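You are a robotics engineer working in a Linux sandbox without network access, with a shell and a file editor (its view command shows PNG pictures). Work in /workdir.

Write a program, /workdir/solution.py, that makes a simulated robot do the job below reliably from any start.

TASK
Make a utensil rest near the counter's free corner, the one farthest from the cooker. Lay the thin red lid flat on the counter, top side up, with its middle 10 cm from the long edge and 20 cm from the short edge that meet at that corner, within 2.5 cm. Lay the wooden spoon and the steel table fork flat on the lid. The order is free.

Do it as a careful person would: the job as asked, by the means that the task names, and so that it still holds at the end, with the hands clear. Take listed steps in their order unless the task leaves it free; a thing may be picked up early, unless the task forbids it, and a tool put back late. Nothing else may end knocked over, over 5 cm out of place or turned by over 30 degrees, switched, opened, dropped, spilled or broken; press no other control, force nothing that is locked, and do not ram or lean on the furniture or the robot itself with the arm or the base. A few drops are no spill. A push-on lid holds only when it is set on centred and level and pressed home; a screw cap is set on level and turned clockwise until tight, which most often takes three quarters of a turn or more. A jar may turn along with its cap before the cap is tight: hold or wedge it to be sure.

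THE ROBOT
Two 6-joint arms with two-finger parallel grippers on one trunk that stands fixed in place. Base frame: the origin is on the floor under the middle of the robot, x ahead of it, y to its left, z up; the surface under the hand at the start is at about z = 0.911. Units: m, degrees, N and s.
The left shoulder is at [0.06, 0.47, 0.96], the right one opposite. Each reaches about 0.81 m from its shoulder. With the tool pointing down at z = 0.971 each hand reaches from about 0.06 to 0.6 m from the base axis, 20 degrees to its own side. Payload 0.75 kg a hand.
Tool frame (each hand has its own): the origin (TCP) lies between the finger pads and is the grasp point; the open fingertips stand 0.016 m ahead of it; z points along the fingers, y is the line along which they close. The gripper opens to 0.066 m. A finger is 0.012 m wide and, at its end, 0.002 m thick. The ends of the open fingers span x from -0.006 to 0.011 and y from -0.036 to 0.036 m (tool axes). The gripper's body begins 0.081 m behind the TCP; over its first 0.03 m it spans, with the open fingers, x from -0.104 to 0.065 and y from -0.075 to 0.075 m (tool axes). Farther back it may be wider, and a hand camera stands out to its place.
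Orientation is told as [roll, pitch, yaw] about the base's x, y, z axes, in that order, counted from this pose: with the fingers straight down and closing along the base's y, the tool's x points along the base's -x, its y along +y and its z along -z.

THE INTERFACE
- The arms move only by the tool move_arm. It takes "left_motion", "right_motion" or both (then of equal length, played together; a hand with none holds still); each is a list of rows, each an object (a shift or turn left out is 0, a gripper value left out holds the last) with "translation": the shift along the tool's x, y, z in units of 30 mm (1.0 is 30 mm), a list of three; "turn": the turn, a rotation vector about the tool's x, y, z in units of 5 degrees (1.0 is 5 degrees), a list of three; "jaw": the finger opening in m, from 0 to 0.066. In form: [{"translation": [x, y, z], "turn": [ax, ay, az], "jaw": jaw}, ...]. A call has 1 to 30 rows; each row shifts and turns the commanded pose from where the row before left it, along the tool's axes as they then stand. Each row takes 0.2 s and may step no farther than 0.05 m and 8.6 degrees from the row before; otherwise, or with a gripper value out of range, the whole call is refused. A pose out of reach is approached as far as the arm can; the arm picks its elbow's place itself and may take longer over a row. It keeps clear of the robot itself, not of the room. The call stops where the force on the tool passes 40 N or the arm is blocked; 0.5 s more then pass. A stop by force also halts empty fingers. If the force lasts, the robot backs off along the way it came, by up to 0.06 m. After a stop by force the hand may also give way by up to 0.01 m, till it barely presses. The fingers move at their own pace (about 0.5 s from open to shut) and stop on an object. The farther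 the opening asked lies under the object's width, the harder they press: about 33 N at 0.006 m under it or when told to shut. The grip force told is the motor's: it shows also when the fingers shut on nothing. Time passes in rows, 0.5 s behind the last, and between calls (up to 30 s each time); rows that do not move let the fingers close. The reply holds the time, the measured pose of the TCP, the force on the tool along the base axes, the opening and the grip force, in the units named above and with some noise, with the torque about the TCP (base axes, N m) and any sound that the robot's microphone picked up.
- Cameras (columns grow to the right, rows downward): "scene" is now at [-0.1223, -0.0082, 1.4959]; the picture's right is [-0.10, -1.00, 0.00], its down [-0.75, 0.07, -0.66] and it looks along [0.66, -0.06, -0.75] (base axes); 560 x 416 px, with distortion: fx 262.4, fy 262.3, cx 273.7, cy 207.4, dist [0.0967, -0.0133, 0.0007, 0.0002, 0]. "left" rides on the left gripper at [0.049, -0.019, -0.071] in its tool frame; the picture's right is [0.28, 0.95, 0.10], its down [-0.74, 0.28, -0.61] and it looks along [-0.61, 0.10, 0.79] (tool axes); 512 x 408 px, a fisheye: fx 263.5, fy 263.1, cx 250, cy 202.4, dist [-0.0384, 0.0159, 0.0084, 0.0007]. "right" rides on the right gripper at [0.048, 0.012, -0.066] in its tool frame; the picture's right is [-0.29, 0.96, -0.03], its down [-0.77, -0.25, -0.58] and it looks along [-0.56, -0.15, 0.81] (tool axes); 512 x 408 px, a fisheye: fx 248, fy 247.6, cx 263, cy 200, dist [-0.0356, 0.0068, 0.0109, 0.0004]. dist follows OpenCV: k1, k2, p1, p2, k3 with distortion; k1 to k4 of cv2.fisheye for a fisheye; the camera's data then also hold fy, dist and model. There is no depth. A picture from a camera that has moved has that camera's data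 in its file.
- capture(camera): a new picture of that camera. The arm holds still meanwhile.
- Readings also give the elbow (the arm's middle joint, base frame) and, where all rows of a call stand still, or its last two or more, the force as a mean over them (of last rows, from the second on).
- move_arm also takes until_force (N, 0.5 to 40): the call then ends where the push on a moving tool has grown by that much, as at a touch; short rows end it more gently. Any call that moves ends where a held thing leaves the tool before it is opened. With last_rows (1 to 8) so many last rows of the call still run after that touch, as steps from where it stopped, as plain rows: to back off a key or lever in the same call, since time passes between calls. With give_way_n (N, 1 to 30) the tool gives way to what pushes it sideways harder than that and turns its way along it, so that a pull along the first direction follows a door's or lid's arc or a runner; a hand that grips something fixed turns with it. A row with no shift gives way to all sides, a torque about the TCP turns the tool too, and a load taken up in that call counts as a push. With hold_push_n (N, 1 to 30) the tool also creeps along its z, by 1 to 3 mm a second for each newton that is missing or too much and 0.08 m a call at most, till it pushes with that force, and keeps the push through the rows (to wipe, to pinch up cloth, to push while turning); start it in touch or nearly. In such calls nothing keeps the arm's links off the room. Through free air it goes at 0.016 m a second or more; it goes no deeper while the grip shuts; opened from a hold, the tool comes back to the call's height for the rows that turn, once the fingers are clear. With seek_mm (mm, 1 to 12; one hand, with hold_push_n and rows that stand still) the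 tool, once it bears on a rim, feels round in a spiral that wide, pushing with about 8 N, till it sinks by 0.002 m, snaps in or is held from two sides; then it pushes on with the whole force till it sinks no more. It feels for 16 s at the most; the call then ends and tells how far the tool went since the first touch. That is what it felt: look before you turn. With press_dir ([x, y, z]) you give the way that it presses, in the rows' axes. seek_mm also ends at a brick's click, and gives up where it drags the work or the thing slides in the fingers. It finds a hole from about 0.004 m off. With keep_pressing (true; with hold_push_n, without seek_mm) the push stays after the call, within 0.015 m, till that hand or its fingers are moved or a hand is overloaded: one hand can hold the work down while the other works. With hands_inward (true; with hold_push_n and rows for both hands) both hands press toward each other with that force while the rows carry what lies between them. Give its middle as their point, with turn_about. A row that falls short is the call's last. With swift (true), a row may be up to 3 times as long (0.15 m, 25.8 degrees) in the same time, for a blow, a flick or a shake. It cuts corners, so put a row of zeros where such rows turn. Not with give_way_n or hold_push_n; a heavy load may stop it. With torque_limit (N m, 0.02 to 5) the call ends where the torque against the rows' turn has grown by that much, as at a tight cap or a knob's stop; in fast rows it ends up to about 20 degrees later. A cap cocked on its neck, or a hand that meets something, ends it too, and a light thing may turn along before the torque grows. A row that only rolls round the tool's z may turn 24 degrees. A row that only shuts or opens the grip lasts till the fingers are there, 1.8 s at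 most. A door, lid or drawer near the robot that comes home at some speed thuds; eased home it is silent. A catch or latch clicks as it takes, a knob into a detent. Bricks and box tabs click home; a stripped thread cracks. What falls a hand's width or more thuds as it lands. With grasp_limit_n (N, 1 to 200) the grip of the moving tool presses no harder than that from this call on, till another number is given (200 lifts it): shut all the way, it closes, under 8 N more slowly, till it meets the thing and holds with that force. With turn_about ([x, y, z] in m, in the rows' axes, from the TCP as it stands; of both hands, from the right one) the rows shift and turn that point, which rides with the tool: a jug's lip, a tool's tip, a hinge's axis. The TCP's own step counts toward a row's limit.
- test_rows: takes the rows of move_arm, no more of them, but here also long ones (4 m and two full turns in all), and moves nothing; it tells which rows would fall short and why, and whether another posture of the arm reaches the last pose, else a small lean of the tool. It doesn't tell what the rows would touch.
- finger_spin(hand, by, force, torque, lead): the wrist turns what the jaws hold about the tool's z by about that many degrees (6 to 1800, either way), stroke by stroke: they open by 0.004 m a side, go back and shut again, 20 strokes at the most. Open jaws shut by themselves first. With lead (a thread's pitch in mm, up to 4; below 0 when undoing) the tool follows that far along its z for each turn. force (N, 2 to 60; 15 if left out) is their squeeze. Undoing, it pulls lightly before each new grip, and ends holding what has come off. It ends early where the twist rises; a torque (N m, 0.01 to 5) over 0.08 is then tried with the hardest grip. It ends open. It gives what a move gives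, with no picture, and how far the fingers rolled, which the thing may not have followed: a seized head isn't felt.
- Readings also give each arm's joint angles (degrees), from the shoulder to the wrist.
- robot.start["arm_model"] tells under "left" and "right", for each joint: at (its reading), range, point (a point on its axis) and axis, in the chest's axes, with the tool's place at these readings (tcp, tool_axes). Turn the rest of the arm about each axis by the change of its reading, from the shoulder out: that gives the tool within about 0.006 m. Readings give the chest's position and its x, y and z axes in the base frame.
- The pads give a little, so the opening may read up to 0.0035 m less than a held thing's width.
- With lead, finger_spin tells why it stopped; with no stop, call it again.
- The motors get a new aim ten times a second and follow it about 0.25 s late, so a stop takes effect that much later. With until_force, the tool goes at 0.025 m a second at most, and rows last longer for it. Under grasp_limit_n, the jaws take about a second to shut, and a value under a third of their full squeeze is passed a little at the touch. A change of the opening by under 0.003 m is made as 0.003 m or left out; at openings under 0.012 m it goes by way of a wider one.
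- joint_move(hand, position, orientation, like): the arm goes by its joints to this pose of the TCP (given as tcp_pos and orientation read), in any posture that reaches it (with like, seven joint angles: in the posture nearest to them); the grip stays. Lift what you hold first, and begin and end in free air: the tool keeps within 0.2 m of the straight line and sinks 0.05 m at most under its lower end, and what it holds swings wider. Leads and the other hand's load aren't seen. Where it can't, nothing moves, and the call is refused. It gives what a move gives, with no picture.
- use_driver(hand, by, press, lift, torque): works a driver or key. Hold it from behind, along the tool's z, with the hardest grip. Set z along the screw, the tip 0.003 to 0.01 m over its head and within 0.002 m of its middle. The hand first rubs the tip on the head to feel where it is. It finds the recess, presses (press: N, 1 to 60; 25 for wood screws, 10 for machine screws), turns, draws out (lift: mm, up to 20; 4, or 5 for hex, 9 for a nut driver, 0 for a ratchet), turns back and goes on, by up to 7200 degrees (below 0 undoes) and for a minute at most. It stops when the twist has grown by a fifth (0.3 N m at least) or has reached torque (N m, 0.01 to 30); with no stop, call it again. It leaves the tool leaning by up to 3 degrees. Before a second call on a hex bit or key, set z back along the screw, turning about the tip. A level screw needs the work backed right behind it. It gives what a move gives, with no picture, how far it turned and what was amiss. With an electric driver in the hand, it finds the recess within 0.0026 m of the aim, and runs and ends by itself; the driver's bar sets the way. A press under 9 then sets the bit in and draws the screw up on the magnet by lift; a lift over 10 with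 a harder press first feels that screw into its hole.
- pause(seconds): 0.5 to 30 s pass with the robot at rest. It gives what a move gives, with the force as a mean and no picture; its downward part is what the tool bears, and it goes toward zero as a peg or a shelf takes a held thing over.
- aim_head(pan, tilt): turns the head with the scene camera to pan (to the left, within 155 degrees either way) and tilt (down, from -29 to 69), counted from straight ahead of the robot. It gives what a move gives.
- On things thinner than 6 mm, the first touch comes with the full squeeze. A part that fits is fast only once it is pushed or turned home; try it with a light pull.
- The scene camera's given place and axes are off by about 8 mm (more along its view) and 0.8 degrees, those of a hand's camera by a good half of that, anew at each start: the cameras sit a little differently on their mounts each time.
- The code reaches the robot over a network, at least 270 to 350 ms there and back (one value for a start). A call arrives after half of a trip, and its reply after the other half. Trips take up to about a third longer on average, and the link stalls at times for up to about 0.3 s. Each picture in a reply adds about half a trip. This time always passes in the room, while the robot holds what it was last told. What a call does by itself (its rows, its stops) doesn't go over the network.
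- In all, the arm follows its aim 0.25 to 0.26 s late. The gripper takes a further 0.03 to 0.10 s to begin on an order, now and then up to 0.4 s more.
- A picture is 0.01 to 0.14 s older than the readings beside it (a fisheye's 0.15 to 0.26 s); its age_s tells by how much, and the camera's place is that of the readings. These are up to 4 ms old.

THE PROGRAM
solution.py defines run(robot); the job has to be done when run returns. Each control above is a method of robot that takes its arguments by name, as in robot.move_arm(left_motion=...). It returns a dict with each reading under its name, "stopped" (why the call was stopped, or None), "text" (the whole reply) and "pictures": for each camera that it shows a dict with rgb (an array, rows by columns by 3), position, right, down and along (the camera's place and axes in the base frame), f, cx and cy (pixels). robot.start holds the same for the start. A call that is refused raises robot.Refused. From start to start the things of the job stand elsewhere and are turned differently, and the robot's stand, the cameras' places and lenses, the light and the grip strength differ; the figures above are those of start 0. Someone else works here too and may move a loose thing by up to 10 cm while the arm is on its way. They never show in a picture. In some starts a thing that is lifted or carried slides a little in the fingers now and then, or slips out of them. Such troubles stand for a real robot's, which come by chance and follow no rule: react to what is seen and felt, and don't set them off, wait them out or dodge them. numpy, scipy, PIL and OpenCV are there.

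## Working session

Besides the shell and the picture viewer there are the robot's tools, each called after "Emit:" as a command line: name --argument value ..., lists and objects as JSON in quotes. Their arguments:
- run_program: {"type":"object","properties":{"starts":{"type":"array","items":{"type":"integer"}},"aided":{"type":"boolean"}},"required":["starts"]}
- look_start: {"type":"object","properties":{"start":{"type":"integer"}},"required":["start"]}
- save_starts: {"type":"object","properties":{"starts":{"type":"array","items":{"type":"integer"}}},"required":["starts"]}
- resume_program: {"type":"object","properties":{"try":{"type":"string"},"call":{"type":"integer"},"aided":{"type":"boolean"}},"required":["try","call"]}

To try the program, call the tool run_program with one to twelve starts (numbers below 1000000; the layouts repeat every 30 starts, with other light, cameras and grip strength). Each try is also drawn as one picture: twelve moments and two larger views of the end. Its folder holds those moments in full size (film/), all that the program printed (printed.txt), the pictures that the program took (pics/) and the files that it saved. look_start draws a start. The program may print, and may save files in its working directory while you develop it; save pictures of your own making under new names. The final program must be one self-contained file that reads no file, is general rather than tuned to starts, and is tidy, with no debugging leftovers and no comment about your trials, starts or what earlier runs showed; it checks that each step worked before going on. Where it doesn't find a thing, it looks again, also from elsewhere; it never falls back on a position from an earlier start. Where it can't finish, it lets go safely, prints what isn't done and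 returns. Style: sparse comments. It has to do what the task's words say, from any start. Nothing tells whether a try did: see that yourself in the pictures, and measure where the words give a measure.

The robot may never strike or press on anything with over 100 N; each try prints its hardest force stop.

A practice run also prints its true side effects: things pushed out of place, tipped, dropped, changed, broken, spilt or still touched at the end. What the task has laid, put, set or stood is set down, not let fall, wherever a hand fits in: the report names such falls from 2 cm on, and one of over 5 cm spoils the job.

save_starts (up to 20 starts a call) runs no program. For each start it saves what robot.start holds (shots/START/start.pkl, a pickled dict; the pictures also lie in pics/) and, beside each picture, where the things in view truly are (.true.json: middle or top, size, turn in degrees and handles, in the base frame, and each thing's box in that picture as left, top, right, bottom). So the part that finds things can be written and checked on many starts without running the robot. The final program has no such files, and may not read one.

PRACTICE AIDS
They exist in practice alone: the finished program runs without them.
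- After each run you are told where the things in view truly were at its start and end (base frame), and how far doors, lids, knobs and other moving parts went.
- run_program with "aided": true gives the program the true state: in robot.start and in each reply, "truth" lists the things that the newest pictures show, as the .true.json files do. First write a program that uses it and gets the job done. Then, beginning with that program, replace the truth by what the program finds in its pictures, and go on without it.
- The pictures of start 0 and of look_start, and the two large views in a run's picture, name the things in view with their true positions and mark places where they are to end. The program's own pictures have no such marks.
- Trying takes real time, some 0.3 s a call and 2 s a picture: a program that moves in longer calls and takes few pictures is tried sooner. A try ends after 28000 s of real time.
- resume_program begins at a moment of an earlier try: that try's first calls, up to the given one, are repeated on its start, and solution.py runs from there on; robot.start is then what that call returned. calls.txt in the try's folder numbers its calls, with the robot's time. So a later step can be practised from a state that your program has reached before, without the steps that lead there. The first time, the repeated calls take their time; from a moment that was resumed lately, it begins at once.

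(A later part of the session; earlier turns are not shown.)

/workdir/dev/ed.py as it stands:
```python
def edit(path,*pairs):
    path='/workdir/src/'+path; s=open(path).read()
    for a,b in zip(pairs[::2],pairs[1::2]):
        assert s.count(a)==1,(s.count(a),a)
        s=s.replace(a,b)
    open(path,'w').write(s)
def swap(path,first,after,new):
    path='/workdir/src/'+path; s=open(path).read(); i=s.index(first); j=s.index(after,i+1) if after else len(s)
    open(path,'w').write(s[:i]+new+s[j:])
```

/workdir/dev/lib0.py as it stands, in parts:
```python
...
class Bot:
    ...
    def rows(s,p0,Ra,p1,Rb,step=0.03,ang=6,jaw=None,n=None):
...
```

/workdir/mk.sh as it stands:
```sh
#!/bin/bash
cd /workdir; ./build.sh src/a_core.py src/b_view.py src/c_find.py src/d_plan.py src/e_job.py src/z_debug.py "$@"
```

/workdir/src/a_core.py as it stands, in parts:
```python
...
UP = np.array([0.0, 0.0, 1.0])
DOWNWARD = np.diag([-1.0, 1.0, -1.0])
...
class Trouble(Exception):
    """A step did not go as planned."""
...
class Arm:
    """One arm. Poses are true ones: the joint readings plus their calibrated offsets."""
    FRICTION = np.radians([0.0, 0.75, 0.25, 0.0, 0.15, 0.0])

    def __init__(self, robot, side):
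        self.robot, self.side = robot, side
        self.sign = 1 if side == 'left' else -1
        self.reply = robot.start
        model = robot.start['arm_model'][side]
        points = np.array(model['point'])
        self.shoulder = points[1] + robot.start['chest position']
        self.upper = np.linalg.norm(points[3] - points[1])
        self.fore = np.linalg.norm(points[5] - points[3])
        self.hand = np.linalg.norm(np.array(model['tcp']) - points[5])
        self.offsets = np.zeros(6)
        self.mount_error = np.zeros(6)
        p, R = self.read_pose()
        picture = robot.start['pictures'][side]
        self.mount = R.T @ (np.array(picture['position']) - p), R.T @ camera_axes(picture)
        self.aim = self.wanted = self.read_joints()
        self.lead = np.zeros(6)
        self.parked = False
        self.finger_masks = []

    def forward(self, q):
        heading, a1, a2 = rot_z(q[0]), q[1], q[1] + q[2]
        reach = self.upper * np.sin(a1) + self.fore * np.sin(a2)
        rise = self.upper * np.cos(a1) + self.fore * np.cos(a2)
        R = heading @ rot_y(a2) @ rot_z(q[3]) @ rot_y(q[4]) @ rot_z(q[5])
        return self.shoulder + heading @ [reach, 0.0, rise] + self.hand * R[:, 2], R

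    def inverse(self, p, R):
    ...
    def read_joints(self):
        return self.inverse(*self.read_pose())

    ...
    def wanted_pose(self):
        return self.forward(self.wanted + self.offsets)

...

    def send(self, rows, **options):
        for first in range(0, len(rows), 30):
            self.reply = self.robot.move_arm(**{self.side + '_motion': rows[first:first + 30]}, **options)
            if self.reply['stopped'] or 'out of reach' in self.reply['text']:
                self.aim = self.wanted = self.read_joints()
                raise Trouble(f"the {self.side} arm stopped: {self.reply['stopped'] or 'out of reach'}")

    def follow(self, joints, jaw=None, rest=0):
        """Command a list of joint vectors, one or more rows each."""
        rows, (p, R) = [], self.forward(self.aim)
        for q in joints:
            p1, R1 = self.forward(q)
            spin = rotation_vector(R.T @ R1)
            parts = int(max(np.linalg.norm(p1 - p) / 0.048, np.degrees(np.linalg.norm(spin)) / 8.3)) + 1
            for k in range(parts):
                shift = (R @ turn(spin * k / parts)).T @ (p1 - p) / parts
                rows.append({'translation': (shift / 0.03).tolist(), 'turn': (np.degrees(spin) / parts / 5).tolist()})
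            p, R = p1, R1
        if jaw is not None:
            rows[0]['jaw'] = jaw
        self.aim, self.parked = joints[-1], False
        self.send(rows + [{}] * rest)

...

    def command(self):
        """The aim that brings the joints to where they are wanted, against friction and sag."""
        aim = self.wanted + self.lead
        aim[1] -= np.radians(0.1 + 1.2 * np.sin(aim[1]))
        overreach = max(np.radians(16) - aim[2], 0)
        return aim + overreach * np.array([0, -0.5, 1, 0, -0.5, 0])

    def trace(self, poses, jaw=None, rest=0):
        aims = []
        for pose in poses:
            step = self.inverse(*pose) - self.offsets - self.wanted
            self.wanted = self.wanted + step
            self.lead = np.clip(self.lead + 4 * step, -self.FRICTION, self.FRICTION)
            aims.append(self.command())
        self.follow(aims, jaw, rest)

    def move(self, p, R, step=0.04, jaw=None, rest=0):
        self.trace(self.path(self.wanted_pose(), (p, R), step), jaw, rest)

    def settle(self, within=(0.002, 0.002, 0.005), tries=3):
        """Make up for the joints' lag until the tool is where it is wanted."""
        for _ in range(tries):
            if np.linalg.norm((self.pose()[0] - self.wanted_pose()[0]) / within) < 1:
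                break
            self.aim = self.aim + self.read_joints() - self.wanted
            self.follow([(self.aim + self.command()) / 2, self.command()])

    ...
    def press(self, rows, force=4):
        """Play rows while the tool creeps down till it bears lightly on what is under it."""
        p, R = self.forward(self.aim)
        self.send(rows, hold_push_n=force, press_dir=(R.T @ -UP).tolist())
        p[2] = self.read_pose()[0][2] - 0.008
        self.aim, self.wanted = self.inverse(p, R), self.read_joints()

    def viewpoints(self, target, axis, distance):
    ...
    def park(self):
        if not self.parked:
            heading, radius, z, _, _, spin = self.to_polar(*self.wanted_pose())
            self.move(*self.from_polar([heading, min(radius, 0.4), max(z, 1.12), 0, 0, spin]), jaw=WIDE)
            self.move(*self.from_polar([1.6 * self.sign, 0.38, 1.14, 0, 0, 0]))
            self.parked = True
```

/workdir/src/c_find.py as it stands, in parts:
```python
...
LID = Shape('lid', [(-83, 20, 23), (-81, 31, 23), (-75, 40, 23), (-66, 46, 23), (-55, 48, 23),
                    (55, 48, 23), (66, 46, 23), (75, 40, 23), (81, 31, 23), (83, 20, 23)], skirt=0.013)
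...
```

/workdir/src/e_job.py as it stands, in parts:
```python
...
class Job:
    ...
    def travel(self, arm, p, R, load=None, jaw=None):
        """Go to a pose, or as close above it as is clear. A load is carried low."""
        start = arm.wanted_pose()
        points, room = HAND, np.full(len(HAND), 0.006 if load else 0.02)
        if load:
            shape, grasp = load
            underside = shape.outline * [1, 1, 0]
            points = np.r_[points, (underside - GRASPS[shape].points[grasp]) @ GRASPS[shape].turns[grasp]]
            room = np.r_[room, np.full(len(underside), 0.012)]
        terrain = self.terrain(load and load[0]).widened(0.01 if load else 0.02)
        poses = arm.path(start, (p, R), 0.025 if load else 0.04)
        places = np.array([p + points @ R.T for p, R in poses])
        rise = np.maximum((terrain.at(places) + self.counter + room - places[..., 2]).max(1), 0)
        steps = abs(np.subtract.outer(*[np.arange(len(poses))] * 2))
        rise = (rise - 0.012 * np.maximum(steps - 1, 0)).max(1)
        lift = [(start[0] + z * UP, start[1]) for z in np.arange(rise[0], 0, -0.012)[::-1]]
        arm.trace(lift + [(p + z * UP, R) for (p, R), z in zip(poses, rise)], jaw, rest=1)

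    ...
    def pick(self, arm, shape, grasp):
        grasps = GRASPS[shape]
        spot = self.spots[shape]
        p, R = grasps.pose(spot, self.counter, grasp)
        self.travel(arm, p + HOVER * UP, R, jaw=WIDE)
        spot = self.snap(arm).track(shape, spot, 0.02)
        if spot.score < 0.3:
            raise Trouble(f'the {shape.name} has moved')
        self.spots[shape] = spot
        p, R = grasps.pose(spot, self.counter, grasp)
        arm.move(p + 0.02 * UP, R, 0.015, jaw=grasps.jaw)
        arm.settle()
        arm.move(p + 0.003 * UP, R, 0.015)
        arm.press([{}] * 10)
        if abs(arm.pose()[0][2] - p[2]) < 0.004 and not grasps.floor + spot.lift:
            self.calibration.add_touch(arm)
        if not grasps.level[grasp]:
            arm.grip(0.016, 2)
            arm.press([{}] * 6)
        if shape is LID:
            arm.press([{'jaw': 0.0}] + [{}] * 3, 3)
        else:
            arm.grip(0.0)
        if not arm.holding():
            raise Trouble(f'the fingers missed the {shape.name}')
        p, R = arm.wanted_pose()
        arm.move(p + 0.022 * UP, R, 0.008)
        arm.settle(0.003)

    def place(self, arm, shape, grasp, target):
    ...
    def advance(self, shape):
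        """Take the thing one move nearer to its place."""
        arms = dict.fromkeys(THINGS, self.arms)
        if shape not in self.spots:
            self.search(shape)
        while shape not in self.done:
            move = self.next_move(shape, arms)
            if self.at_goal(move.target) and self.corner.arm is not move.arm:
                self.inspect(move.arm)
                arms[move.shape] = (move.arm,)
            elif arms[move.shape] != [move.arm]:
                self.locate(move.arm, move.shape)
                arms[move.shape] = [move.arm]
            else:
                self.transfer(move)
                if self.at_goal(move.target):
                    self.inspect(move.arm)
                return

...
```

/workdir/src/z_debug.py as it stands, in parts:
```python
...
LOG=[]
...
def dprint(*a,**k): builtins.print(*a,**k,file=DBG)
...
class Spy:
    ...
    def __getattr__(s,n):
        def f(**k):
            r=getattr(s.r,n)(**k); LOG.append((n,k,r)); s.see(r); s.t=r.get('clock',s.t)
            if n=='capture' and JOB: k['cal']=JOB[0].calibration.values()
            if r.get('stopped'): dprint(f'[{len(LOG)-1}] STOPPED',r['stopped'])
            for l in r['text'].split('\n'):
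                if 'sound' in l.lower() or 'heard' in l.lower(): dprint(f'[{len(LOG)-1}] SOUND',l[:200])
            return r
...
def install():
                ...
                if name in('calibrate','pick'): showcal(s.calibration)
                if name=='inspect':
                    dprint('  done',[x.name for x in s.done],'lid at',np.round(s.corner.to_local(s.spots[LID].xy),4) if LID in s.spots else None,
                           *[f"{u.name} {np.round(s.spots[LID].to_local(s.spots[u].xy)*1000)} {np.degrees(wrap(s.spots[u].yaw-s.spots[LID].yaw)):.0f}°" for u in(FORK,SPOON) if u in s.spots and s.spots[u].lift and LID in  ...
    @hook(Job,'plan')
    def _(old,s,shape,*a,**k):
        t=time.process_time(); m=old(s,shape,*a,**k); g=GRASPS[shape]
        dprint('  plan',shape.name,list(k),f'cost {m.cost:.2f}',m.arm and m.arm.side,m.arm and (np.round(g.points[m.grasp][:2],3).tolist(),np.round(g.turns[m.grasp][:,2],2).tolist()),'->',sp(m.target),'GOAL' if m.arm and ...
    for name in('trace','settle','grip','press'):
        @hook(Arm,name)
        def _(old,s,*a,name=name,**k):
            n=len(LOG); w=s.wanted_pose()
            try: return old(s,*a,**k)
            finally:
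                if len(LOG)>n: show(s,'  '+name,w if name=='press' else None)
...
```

```bash
cd /workdir && python3 - <<'EOF'
exec(open('/workdir/dev/ed.py').read())
edit('a_core.py','''    FRICTION = np.radians([0.0, 0.75, 0.25, 0.0, 0.15, 0.0])
''','',
'''        self.lead = np.zeros(6)
''','''        self.lead = self.trim = np.zeros(6)
        self.anchored = False
''',
'''        self.aim, self.wanted = self.inverse(p, R), self.read_joints()
''','''        self.aim, self.wanted, self.anchored = self.inverse(p, R), self.read_joints(), False
''',
'''        if not self.parked:
''','''        if not self.parked:
            self.anchor()
''')
swap('a_core.py','    def send(','    def follow(','''    def accept(self, reply):
        self.reply = reply
        if reply['stopped'] or 'out of reach' in reply['text']:
            self.aim = self.wanted = self.read_joints()
            self.anchored = False
            raise Trouble(f"the {self.side} arm stopped: {reply['stopped'] or 'out of reach'}")

    def send(self, rows, **options):
        for first in range(0, len(rows), 30):
            self.accept(self.robot.move_arm(**{self.side + '_motion': rows[first:first + 30]}, **options))

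    def anchor(self):
        """Rows count from the commanded pose, so set that outright whenever it is in doubt."""
        self.trim = np.zeros(6)
        if not self.anchored:
            p, R = self.forward(self.command())
            angles = Rotation.from_matrix(R @ DOWNWARD).as_euler('xyz', degrees=True)
            try:
                reply = self.robot.joint_move(hand=self.side, position=p.tolist(), orientation=angles.tolist(),
                                              like=self.reply[self.side + '_joint angles'])
            except self.robot.Refused:
                return
            self.aim, self.anchored = self.command(), True
            self.accept(reply)

''')
swap('a_core.py','    def command(','    def move(','''    def command(self):
        """The aim that brings the joints to where they are wanted, against friction and sag."""
        load = np.sin(self.wanted[1])
        sag = np.radians([0, 0.83 + 1.07 * load, 0.38, 0, 0, 0])
        friction = np.radians([0.12, 0.75 + 0.6 * load, 0.38, 0, 0.2, 0.15])
        aim = self.wanted - sag + self.lead * friction + self.trim
        overreach = max(np.radians(16) - aim[2], 0)
        return aim + overreach * np.array([0, -0.5, 1, 0, -0.5, 0])

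    def trace(self, poses, jaw=None, rest=0):
        aims = []
        for pose in poses:
            step = self.inverse(*pose) - self.offsets - self.wanted
            self.wanted = self.wanted + step
            self.lead = np.clip(self.lead + step / np.radians(0.12), -1, 1)
            aims.append(self.command())
        self.follow(aims, jaw, rest)

''')
edit('a_core.py','''            self.aim = self.aim + self.read_joints() - self.wanted
''','''            self.trim = self.trim + self.wanted - self.read_joints()
''')
edit('e_job.py','''        start = arm.wanted_pose()
        points, room''','''        arm.anchor()
        start = arm.wanted_pose()
        points, room''',
'''        arm.move(p + 0.022 * UP, R, 0.008)
        arm.settle(0.003)
''','''        arm.move(p + 0.018 * UP, R, 0.006)
''',
'np.full(len(underside), 0.012)','np.full(len(underside), 0.014)',
'''        while shape not in self.done:
''','''        while shape not in self.done and (shape is LID or LID in self.done):
''')
edit('z_debug.py',"for name in('trace','settle','grip','press'):","for name in('trace','settle','grip','press','anchor'):",
"            r=getattr(s.r,n)(**k); LOG","            try: r=getattr(s.r,n)(**k)\n            except s.Refused as e: dprint('REFUSED',n,e); raise\n            LOG")
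EOF
./mk.sh && python3 dev/t9.py
```

```text
1352 solution.py
61 1 lid:r~ 3.9 [0 0°] | lid:l 1.3 [-24 30°] | fork:l 3.1 [5 42°] | spoon:l 0.2 [21 6°] 0s
62 2 lid:r 0.0 [0 0°] | fork:r 0.1 [1 6°] | spoon:r~ 4.9 [41 15°R] | spoon:r 0.0 [21 6°] 1s
63 3 lid:r 0.0 [0 0°] | fork:r 1.4 [-34 30°] | spoon:r 0.1 [21 6°] 0s
64 4 lid:r 1.4 [24 30°] | fork:l~ 6.0 [4 33°R] | fork:l 0.1 [0 0°] | spoon:r 2.0 [45 36°] 1s
66 6 lid:l 2.5 [-78 30°] | fork:l 1.8 [-35 36°] | spoon:l 1.1 [44 30°] 0s
67 7 lid:r 2.6 [45 36°] | fork:l 2.1 [-19 30°] | spoon:l 0.9 [43 24°] 0s
68 8 lid:r 0.6 [22 18°] | fork:l 1.8 [-35 36°] | spoon:l 8.3 [-125 36°] 1s
69 9 lid:r~ 2.9 [0 0°] | lid:l 0.2 [-2 12°] | fork:l~ 9.6 [-50 41°R] | fork:l 0.0 [-15 0°] | spoon:l 4.6 [-125 36°] 2s
70 10 lid:r 0.0 [1 6°] | fork:r 1.4 [4 30°] | spoon:r 0.1 [21 6°] 0s
71 11 lid:r 0.2 [2 12°] | fork:l 0.7 [3 24°] | spoon:r 0.4 [41 6°] 0s
72 12 lid:l 0.6 [-22 18°] | fork:l 0.1 [1 6°] | spoon:l 1.8 [-44 30°] 0s
73 13 lid:l 0.4 [-22 12°] | fork:l 0.0 [-15 0°] | spoon:l 0.3 [18 12°] 0s
74 14 lid:l 0.0 [0 0°] | fork:l 0.4 [-17 12°] | spoon:l 0.0 [20 0°] 0s
75 15 lid:r~ 5.4 [0 0°] | lid:l 2.8 [-45 42°] | fork:l 0.6 [2 18°] | spoon:r~ 4.0 [-23 24°] | spoon:l 0.1 [41 6°] 1s
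76 16 lid:r 1.7 [25 36°] | fork:l 0.5 [-17 18°] | spoon:r 2.6 [-45 36°] 0s
77 17 lid:l 0.0 [0 0°] | fork:l~ 6.5 [-49 33°R] | fork:l 0.0 [-15 0°] | spoon:l 0.5 [42 18°] 1s
79 19 lid:r 0.1 [0 0°] | fork:r 0.3 [-16 6°] | spoon:r 0.1 [20 0°] 0s
80 20 lid:l 1.4 [-24 30°] | fork:l~ 5.8 [-50 42°R] | fork:l 0.0 [-15 0°] | spoon:l 1.2 [43 24°] 1s
81 21 lid:r 0.1 [1 6°] | fork:l 0.9 [-33 24°] | !!no way was found to move the spoon 0s
84 24 lid:l 0.0 [0 0°] | fork:l 0.7 [-32 18°] | spoon:l 0.1 [20 0°] 0s
85 25 lid:l 0.0 [0 0°] | fork:l 1.6 [-49 30°] | spoon:l 1.8 [-4 30°] 0s
87 27 lid:l 0.0 [0 0°] | fork:l~ 8.0 [-16 22°R] | fork:l 0.0 [-15 0°] | spoon:l 0.3 [-1 6°] 1s
88 28 lid:r~ 5.7 [0 0°] | lid:l 3.1 [-45 42°] | fork:r~ 5.1 [5 42°] | fork:l 0.1 [-16 6°] | spoon:l 2.1 [-64 30°] 1s
```

```bash
cd /workdir && wc -l src/*.py && cat src/a_core.py
```

```text
  252 src/a_core.py
  209 src/b_view.py
  244 src/c_find.py
  166 src/d_plan.py
  393 src/e_job.py
   88 src/z_debug.py
 1352 total
"""Lay the red lid near the counter's free corner, then the wooden spoon and the fork on it."""
import collections
import functools
import itertools

import cv2
import numpy as np
from scipy import ndimage as ndi
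from scipy.spatial.transform import Rotation

UP = np.array([0.0, 0.0, 1.0])
DOWNWARD = np.diag([-1.0, 1.0, -1.0])
TIP = 0.016
WIDE = 0.066
COUNTER_GUESS = 0.911


class Trouble(Exception):
    """A step did not go as planned."""


# ---------------------------------------------------------------- geometry

def turn(vector):
    return Rotation.from_rotvec(vector).as_matrix()


def rotation_vector(R):
    return Rotation.from_matrix(R).as_rotvec()


def rotation(axis, angle):
    i, j = (axis + 1) % 3, (axis + 2) % 3
    R = np.zeros(np.shape(angle) + (3, 3))
    R[..., axis, axis] = 1
    R[..., i, i] = R[..., j, j] = np.cos(angle)
    R[..., j, i], R[..., i, j] = np.sin(angle), -np.sin(angle)
    return R


rot_x, rot_y, rot_z = (functools.partial(rotation, axis) for axis in range(3))


def wrap(a, period=2 * np.pi):
    return (a + period / 2) % period - period / 2


def direction(a):
    return np.array([np.cos(a), np.sin(a)])


def camera_axes(picture):
    u, _, vt = np.linalg.svd(np.array([picture['right'], picture['down'], picture['along']], float).T)
    return u @ vt


# ---------------------------------------------------------------- arms

class Arm:
    """One arm. Poses are true ones: the joint readings plus their calibrated offsets."""

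    def __init__(self, robot, side):
        self.robot, self.side = robot, side
        self.sign = 1 if side == 'left' else -1
        self.reply = robot.start
        model = robot.start['arm_model'][side]
        points = np.array(model['point'])
        self.shoulder = points[1] + robot.start['chest position']
        self.upper = np.linalg.norm(points[3] - points[1])
        self.fore = np.linalg.norm(points[5] - points[3])
        self.hand = np.linalg.norm(np.array(model['tcp']) - points[5])
        self.offsets = np.zeros(6)
        self.mount_error = np.zeros(6)
        p, R = self.read_pose()
        picture = robot.start['pictures'][side]
        self.mount = R.T @ (np.array(picture['position']) - p), R.T @ camera_axes(picture)
        self.aim = self.wanted = self.read_joints()
        self.lead = self.trim = np.zeros(6)
        self.anchored = False
        self.parked = False
        self.finger_masks = []

    def forward(self, q):
        heading, a1, a2 = rot_z(q[0]), q[1], q[1] + q[2]
        reach = self.upper * np.sin(a1) + self.fore * np.sin(a2)
        rise = self.upper * np.cos(a1) + self.fore * np.cos(a2)
        R = heading @ rot_y(a2) @ rot_z(q[3]) @ rot_y(q[4]) @ rot_z(q[5])
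        return self.shoulder + heading @ [reach, 0.0, rise] + self.hand * R[:, 2], R

    def inverse(self, p, R):
        x, y, z = np.moveaxis(p - self.hand * R[..., 2] - self.shoulder, -1, 0)
        span = np.clip(np.sqrt(x * x + y * y + z * z), 0.1, self.upper + self.fore - 1e-6)
        line = np.arctan2(np.hypot(x, y), z)
        a1 = line - np.arccos((self.upper ** 2 + span ** 2 - self.fore ** 2) / (2 * self.upper * span))
        a2 = line + np.arccos((self.fore ** 2 + span ** 2 - self.upper ** 2) / (2 * self.fore * span))
        heading = np.arctan2(y, x)
        M = rot_y(-a2) @ rot_z(-heading) @ R
        return np.stack([heading, a1, a2 - a1, np.arctan2(M[..., 1, 2], M[..., 0, 2]),
                         np.arccos(np.clip(M[..., 2, 2], -1, 1)), np.arctan2(M[..., 2, 1], -M[..., 2, 0])], -1)

    def slack(self, p, R):
        """Degrees by which a pose keeps clear of the nearest joint limit."""
        true = self.inverse(p, R)
        q = np.degrees(true - self.offsets).T
        return np.min([80 - q[1], q[2] - 17, np.degrees(true.T[2]) - 17, 130 - q[2], 100 - abs(q[3]),
                       124 - q[4], q[4] - 15, 172 - abs(q[5])], axis=0)

    def read_pose(self):
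        angles = self.reply[self.side + '_orientation']
        R = Rotation.from_euler('xyz', angles, degrees=True).as_matrix() @ DOWNWARD
        return np.array(self.reply[self.side + '_tcp_pos']), R

    def read_joints(self):
        return self.inverse(*self.read_pose())

    def pose(self):
        return self.forward(self.read_joints() + self.offsets)

    def wanted_pose(self):
        return self.forward(self.wanted + self.offsets)

    def gap(self):
        return self.reply[self.side + '_finger_gap']

    def holding(self):
        return 0.002 < self.gap() < 0.02 and self.reply[self.side + '_gripper_force'] > 5

    def to_polar(self, p, R):
        """Heading, radius and height about the shoulder, then the tool's lean (two) and spin."""
        d = p - self.shoulder
        heading = np.arctan2(d[1], d[0])
        local = rot_z(-heading) @ R
        axis = np.cross(-UP, local[:, 2])
        size = np.linalg.norm(axis)
        lean = axis / max(size, 1e-9) * np.arctan2(size, -local[2, 2])
        rest = turn(-lean) @ local @ DOWNWARD
        return np.array([heading, np.hypot(d[0], d[1]), p[2], lean[0], lean[1], np.arctan2(rest[1, 0], rest[0, 0])])

    def from_polar(self, c):
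        p = np.append(self.shoulder[:2] + c[1] * direction(c[0]), c[2])
        return p, rot_z(c[0]) @ turn([c[3], c[4], 0.0]) @ rot_z(c[5]) @ DOWNWARD

    def accept(self, reply):
        self.reply = reply
        if reply['stopped'] or 'out of reach' in reply['text']:
            self.aim = self.wanted = self.read_joints()
            self.anchored = False
            raise Trouble(f"the {self.side} arm stopped: {reply['stopped'] or 'out of reach'}")

    def send(self, rows, **options):
        for first in range(0, len(rows), 30):
            self.accept(self.robot.move_arm(**{self.side + '_motion': rows[first:first + 30]}, **options))

    def anchor(self):
        """Rows count from the commanded pose, so set that outright whenever it is in doubt."""
        self.trim = np.zeros(6)
        if not self.anchored:
            p, R = self.forward(self.command())
            angles = Rotation.from_matrix(R @ DOWNWARD).as_euler('xyz', degrees=True)
            try:
                reply = self.robot.joint_move(hand=self.side, position=p.tolist(), orientation=angles.tolist(),
                                              like=self.reply[self.side + '_joint angles'])
            except self.robot.Refused:
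                return
            self.aim, self.anchored = self.command(), True
            self.accept(reply)

    def follow(self, joints, jaw=None, rest=0):
        """Command a list of joint vectors, one or more rows each."""
        rows, (p, R) = [], self.forward(self.aim)
        for q in joints:
            p1, R1 = self.forward(q)
            spin = rotation_vector(R.T @ R1)
            parts = int(max(np.linalg.norm(p1 - p) / 0.048, np.degrees(np.linalg.norm(spin)) / 8.3)) + 1
            for k in range(parts):
                shift = (R @ turn(spin * k / parts)).T @ (p1 - p) / parts
                rows.append({'translation': (shift / 0.03).tolist(), 'turn': (np.degrees(spin) / parts / 5).tolist()})
            p, R = p1, R1
        if jaw is not None:
            rows[0]['jaw'] = jaw
        self.aim, self.parked = joints[-1], False
        self.send(rows + [{}] * rest)

    def path(self, start, end, step=0.04):
        """Poses from start to end, round the shoulder, eased in and out."""
        a, b = self.to_polar(*start), self.to_polar(*end)
        d = b - a
        length = np.linalg.norm([d[0] * max(a[1], b[1]), d[1], d[2]])
        angle = np.degrees(np.linalg.norm([d[0] + d[5], d[3], d[4]]))
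        count = int(max(length / step, angle / 8)) + 3
        speed = np.minimum(np.minimum(np.arange(count), np.arange(count)[::-1]) + 1, 3)
        return [self.from_polar(a + d * t) for t in np.cumsum(speed) / speed.sum()]

    def command(self):
        """The aim that brings the joints to where they are wanted, against friction and sag."""
        load = np.sin(self.wanted[1])
        sag = np.radians([0, 0.83 + 1.07 * load, 0.38, 0, 0, 0])
        friction = np.radians([0.12, 0.75 + 0.6 * load, 0.38, 0, 0.2, 0.15])
        aim = self.wanted - sag + self.lead * friction + self.trim
        overreach = max(np.radians(16) - aim[2], 0)
        return aim + overreach * np.array([0, -0.5, 1, 0, -0.5, 0])

    def trace(self, poses, jaw=None, rest=0):
        aims = []
        for pose in poses:
            step = self.inverse(*pose) - self.offsets - self.wanted
            self.wanted = self.wanted + step
            self.lead = np.clip(self.lead + step / np.radians(0.12), -1, 1)
            aims.append(self.command())
        self.follow(aims, jaw, rest)

    def move(self, p, R, step=0.04, jaw=None, rest=0):
        self.trace(self.path(self.wanted_pose(), (p, R), step), jaw, rest)

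    def settle(self, within=(0.002, 0.002, 0.005), tries=3):
        """Make up for the joints' lag until the tool is where it is wanted."""
        for _ in range(tries):
            if np.linalg.norm((self.pose()[0] - self.wanted_pose()[0]) / within) < 1:
                break
            self.trim = self.trim + self.wanted - self.read_joints()
            self.follow([(self.aim + self.command()) / 2, self.command()])

    def grip(self, jaw, rows=4):
        self.send([{'jaw': jaw}] + [{}] * (rows - 1))

    def press(self, rows, force=4):
        """Play rows while the tool creeps down till it bears lightly on what is under it."""
        p, R = self.forward(self.aim)
        self.send(rows, hold_push_n=force, press_dir=(R.T @ -UP).tolist())
        p[2] = self.read_pose()[0][2] - 0.008
        self.aim, self.wanted, self.anchored = self.inverse(p, R), self.read_joints(), False

    def viewpoints(self, target, axis, distance):
        """Poses from which the hand camera sees the target clear of the fingers, best first."""
        heading = self.to_polar(target, DOWNWARD)[0]
        options = []
        for lean, spin in itertools.product(range(0, 41, 10), range(-160, 161, 20)):
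            R = self.from_polar([heading, 0, 0, 0, -np.radians(lean), np.radians(spin)])[1]
            ray = R @ rot_y(np.radians(-14)) @ UP
            p = target - distance * ray - R @ self.mount[0]
            if self.slack(p, R) > 6:
                askew = wrap(np.arctan2(R[1, 1], R[0, 1]) - axis, np.pi)
                options.append(((np.arccos(-ray[2]) / 0.45) ** 2 + (askew / 0.7) ** 2 + (spin / 150) ** 2, p, R))
        return [option[1:] for option in sorted(options, key=lambda option: option[0])]

    def park(self):
        if not self.parked:
            self.anchor()
            heading, radius, z, _, _, spin = self.to_polar(*self.wanted_pose())
            self.move(*self.from_polar([heading, min(radius, 0.4), max(z, 1.12), 0, 0, spin]), jaw=WIDE)
            self.move(*self.from_polar([1.6 * self.sign, 0.38, 1.14, 0, 0, 0]))
            self.parked = True
```

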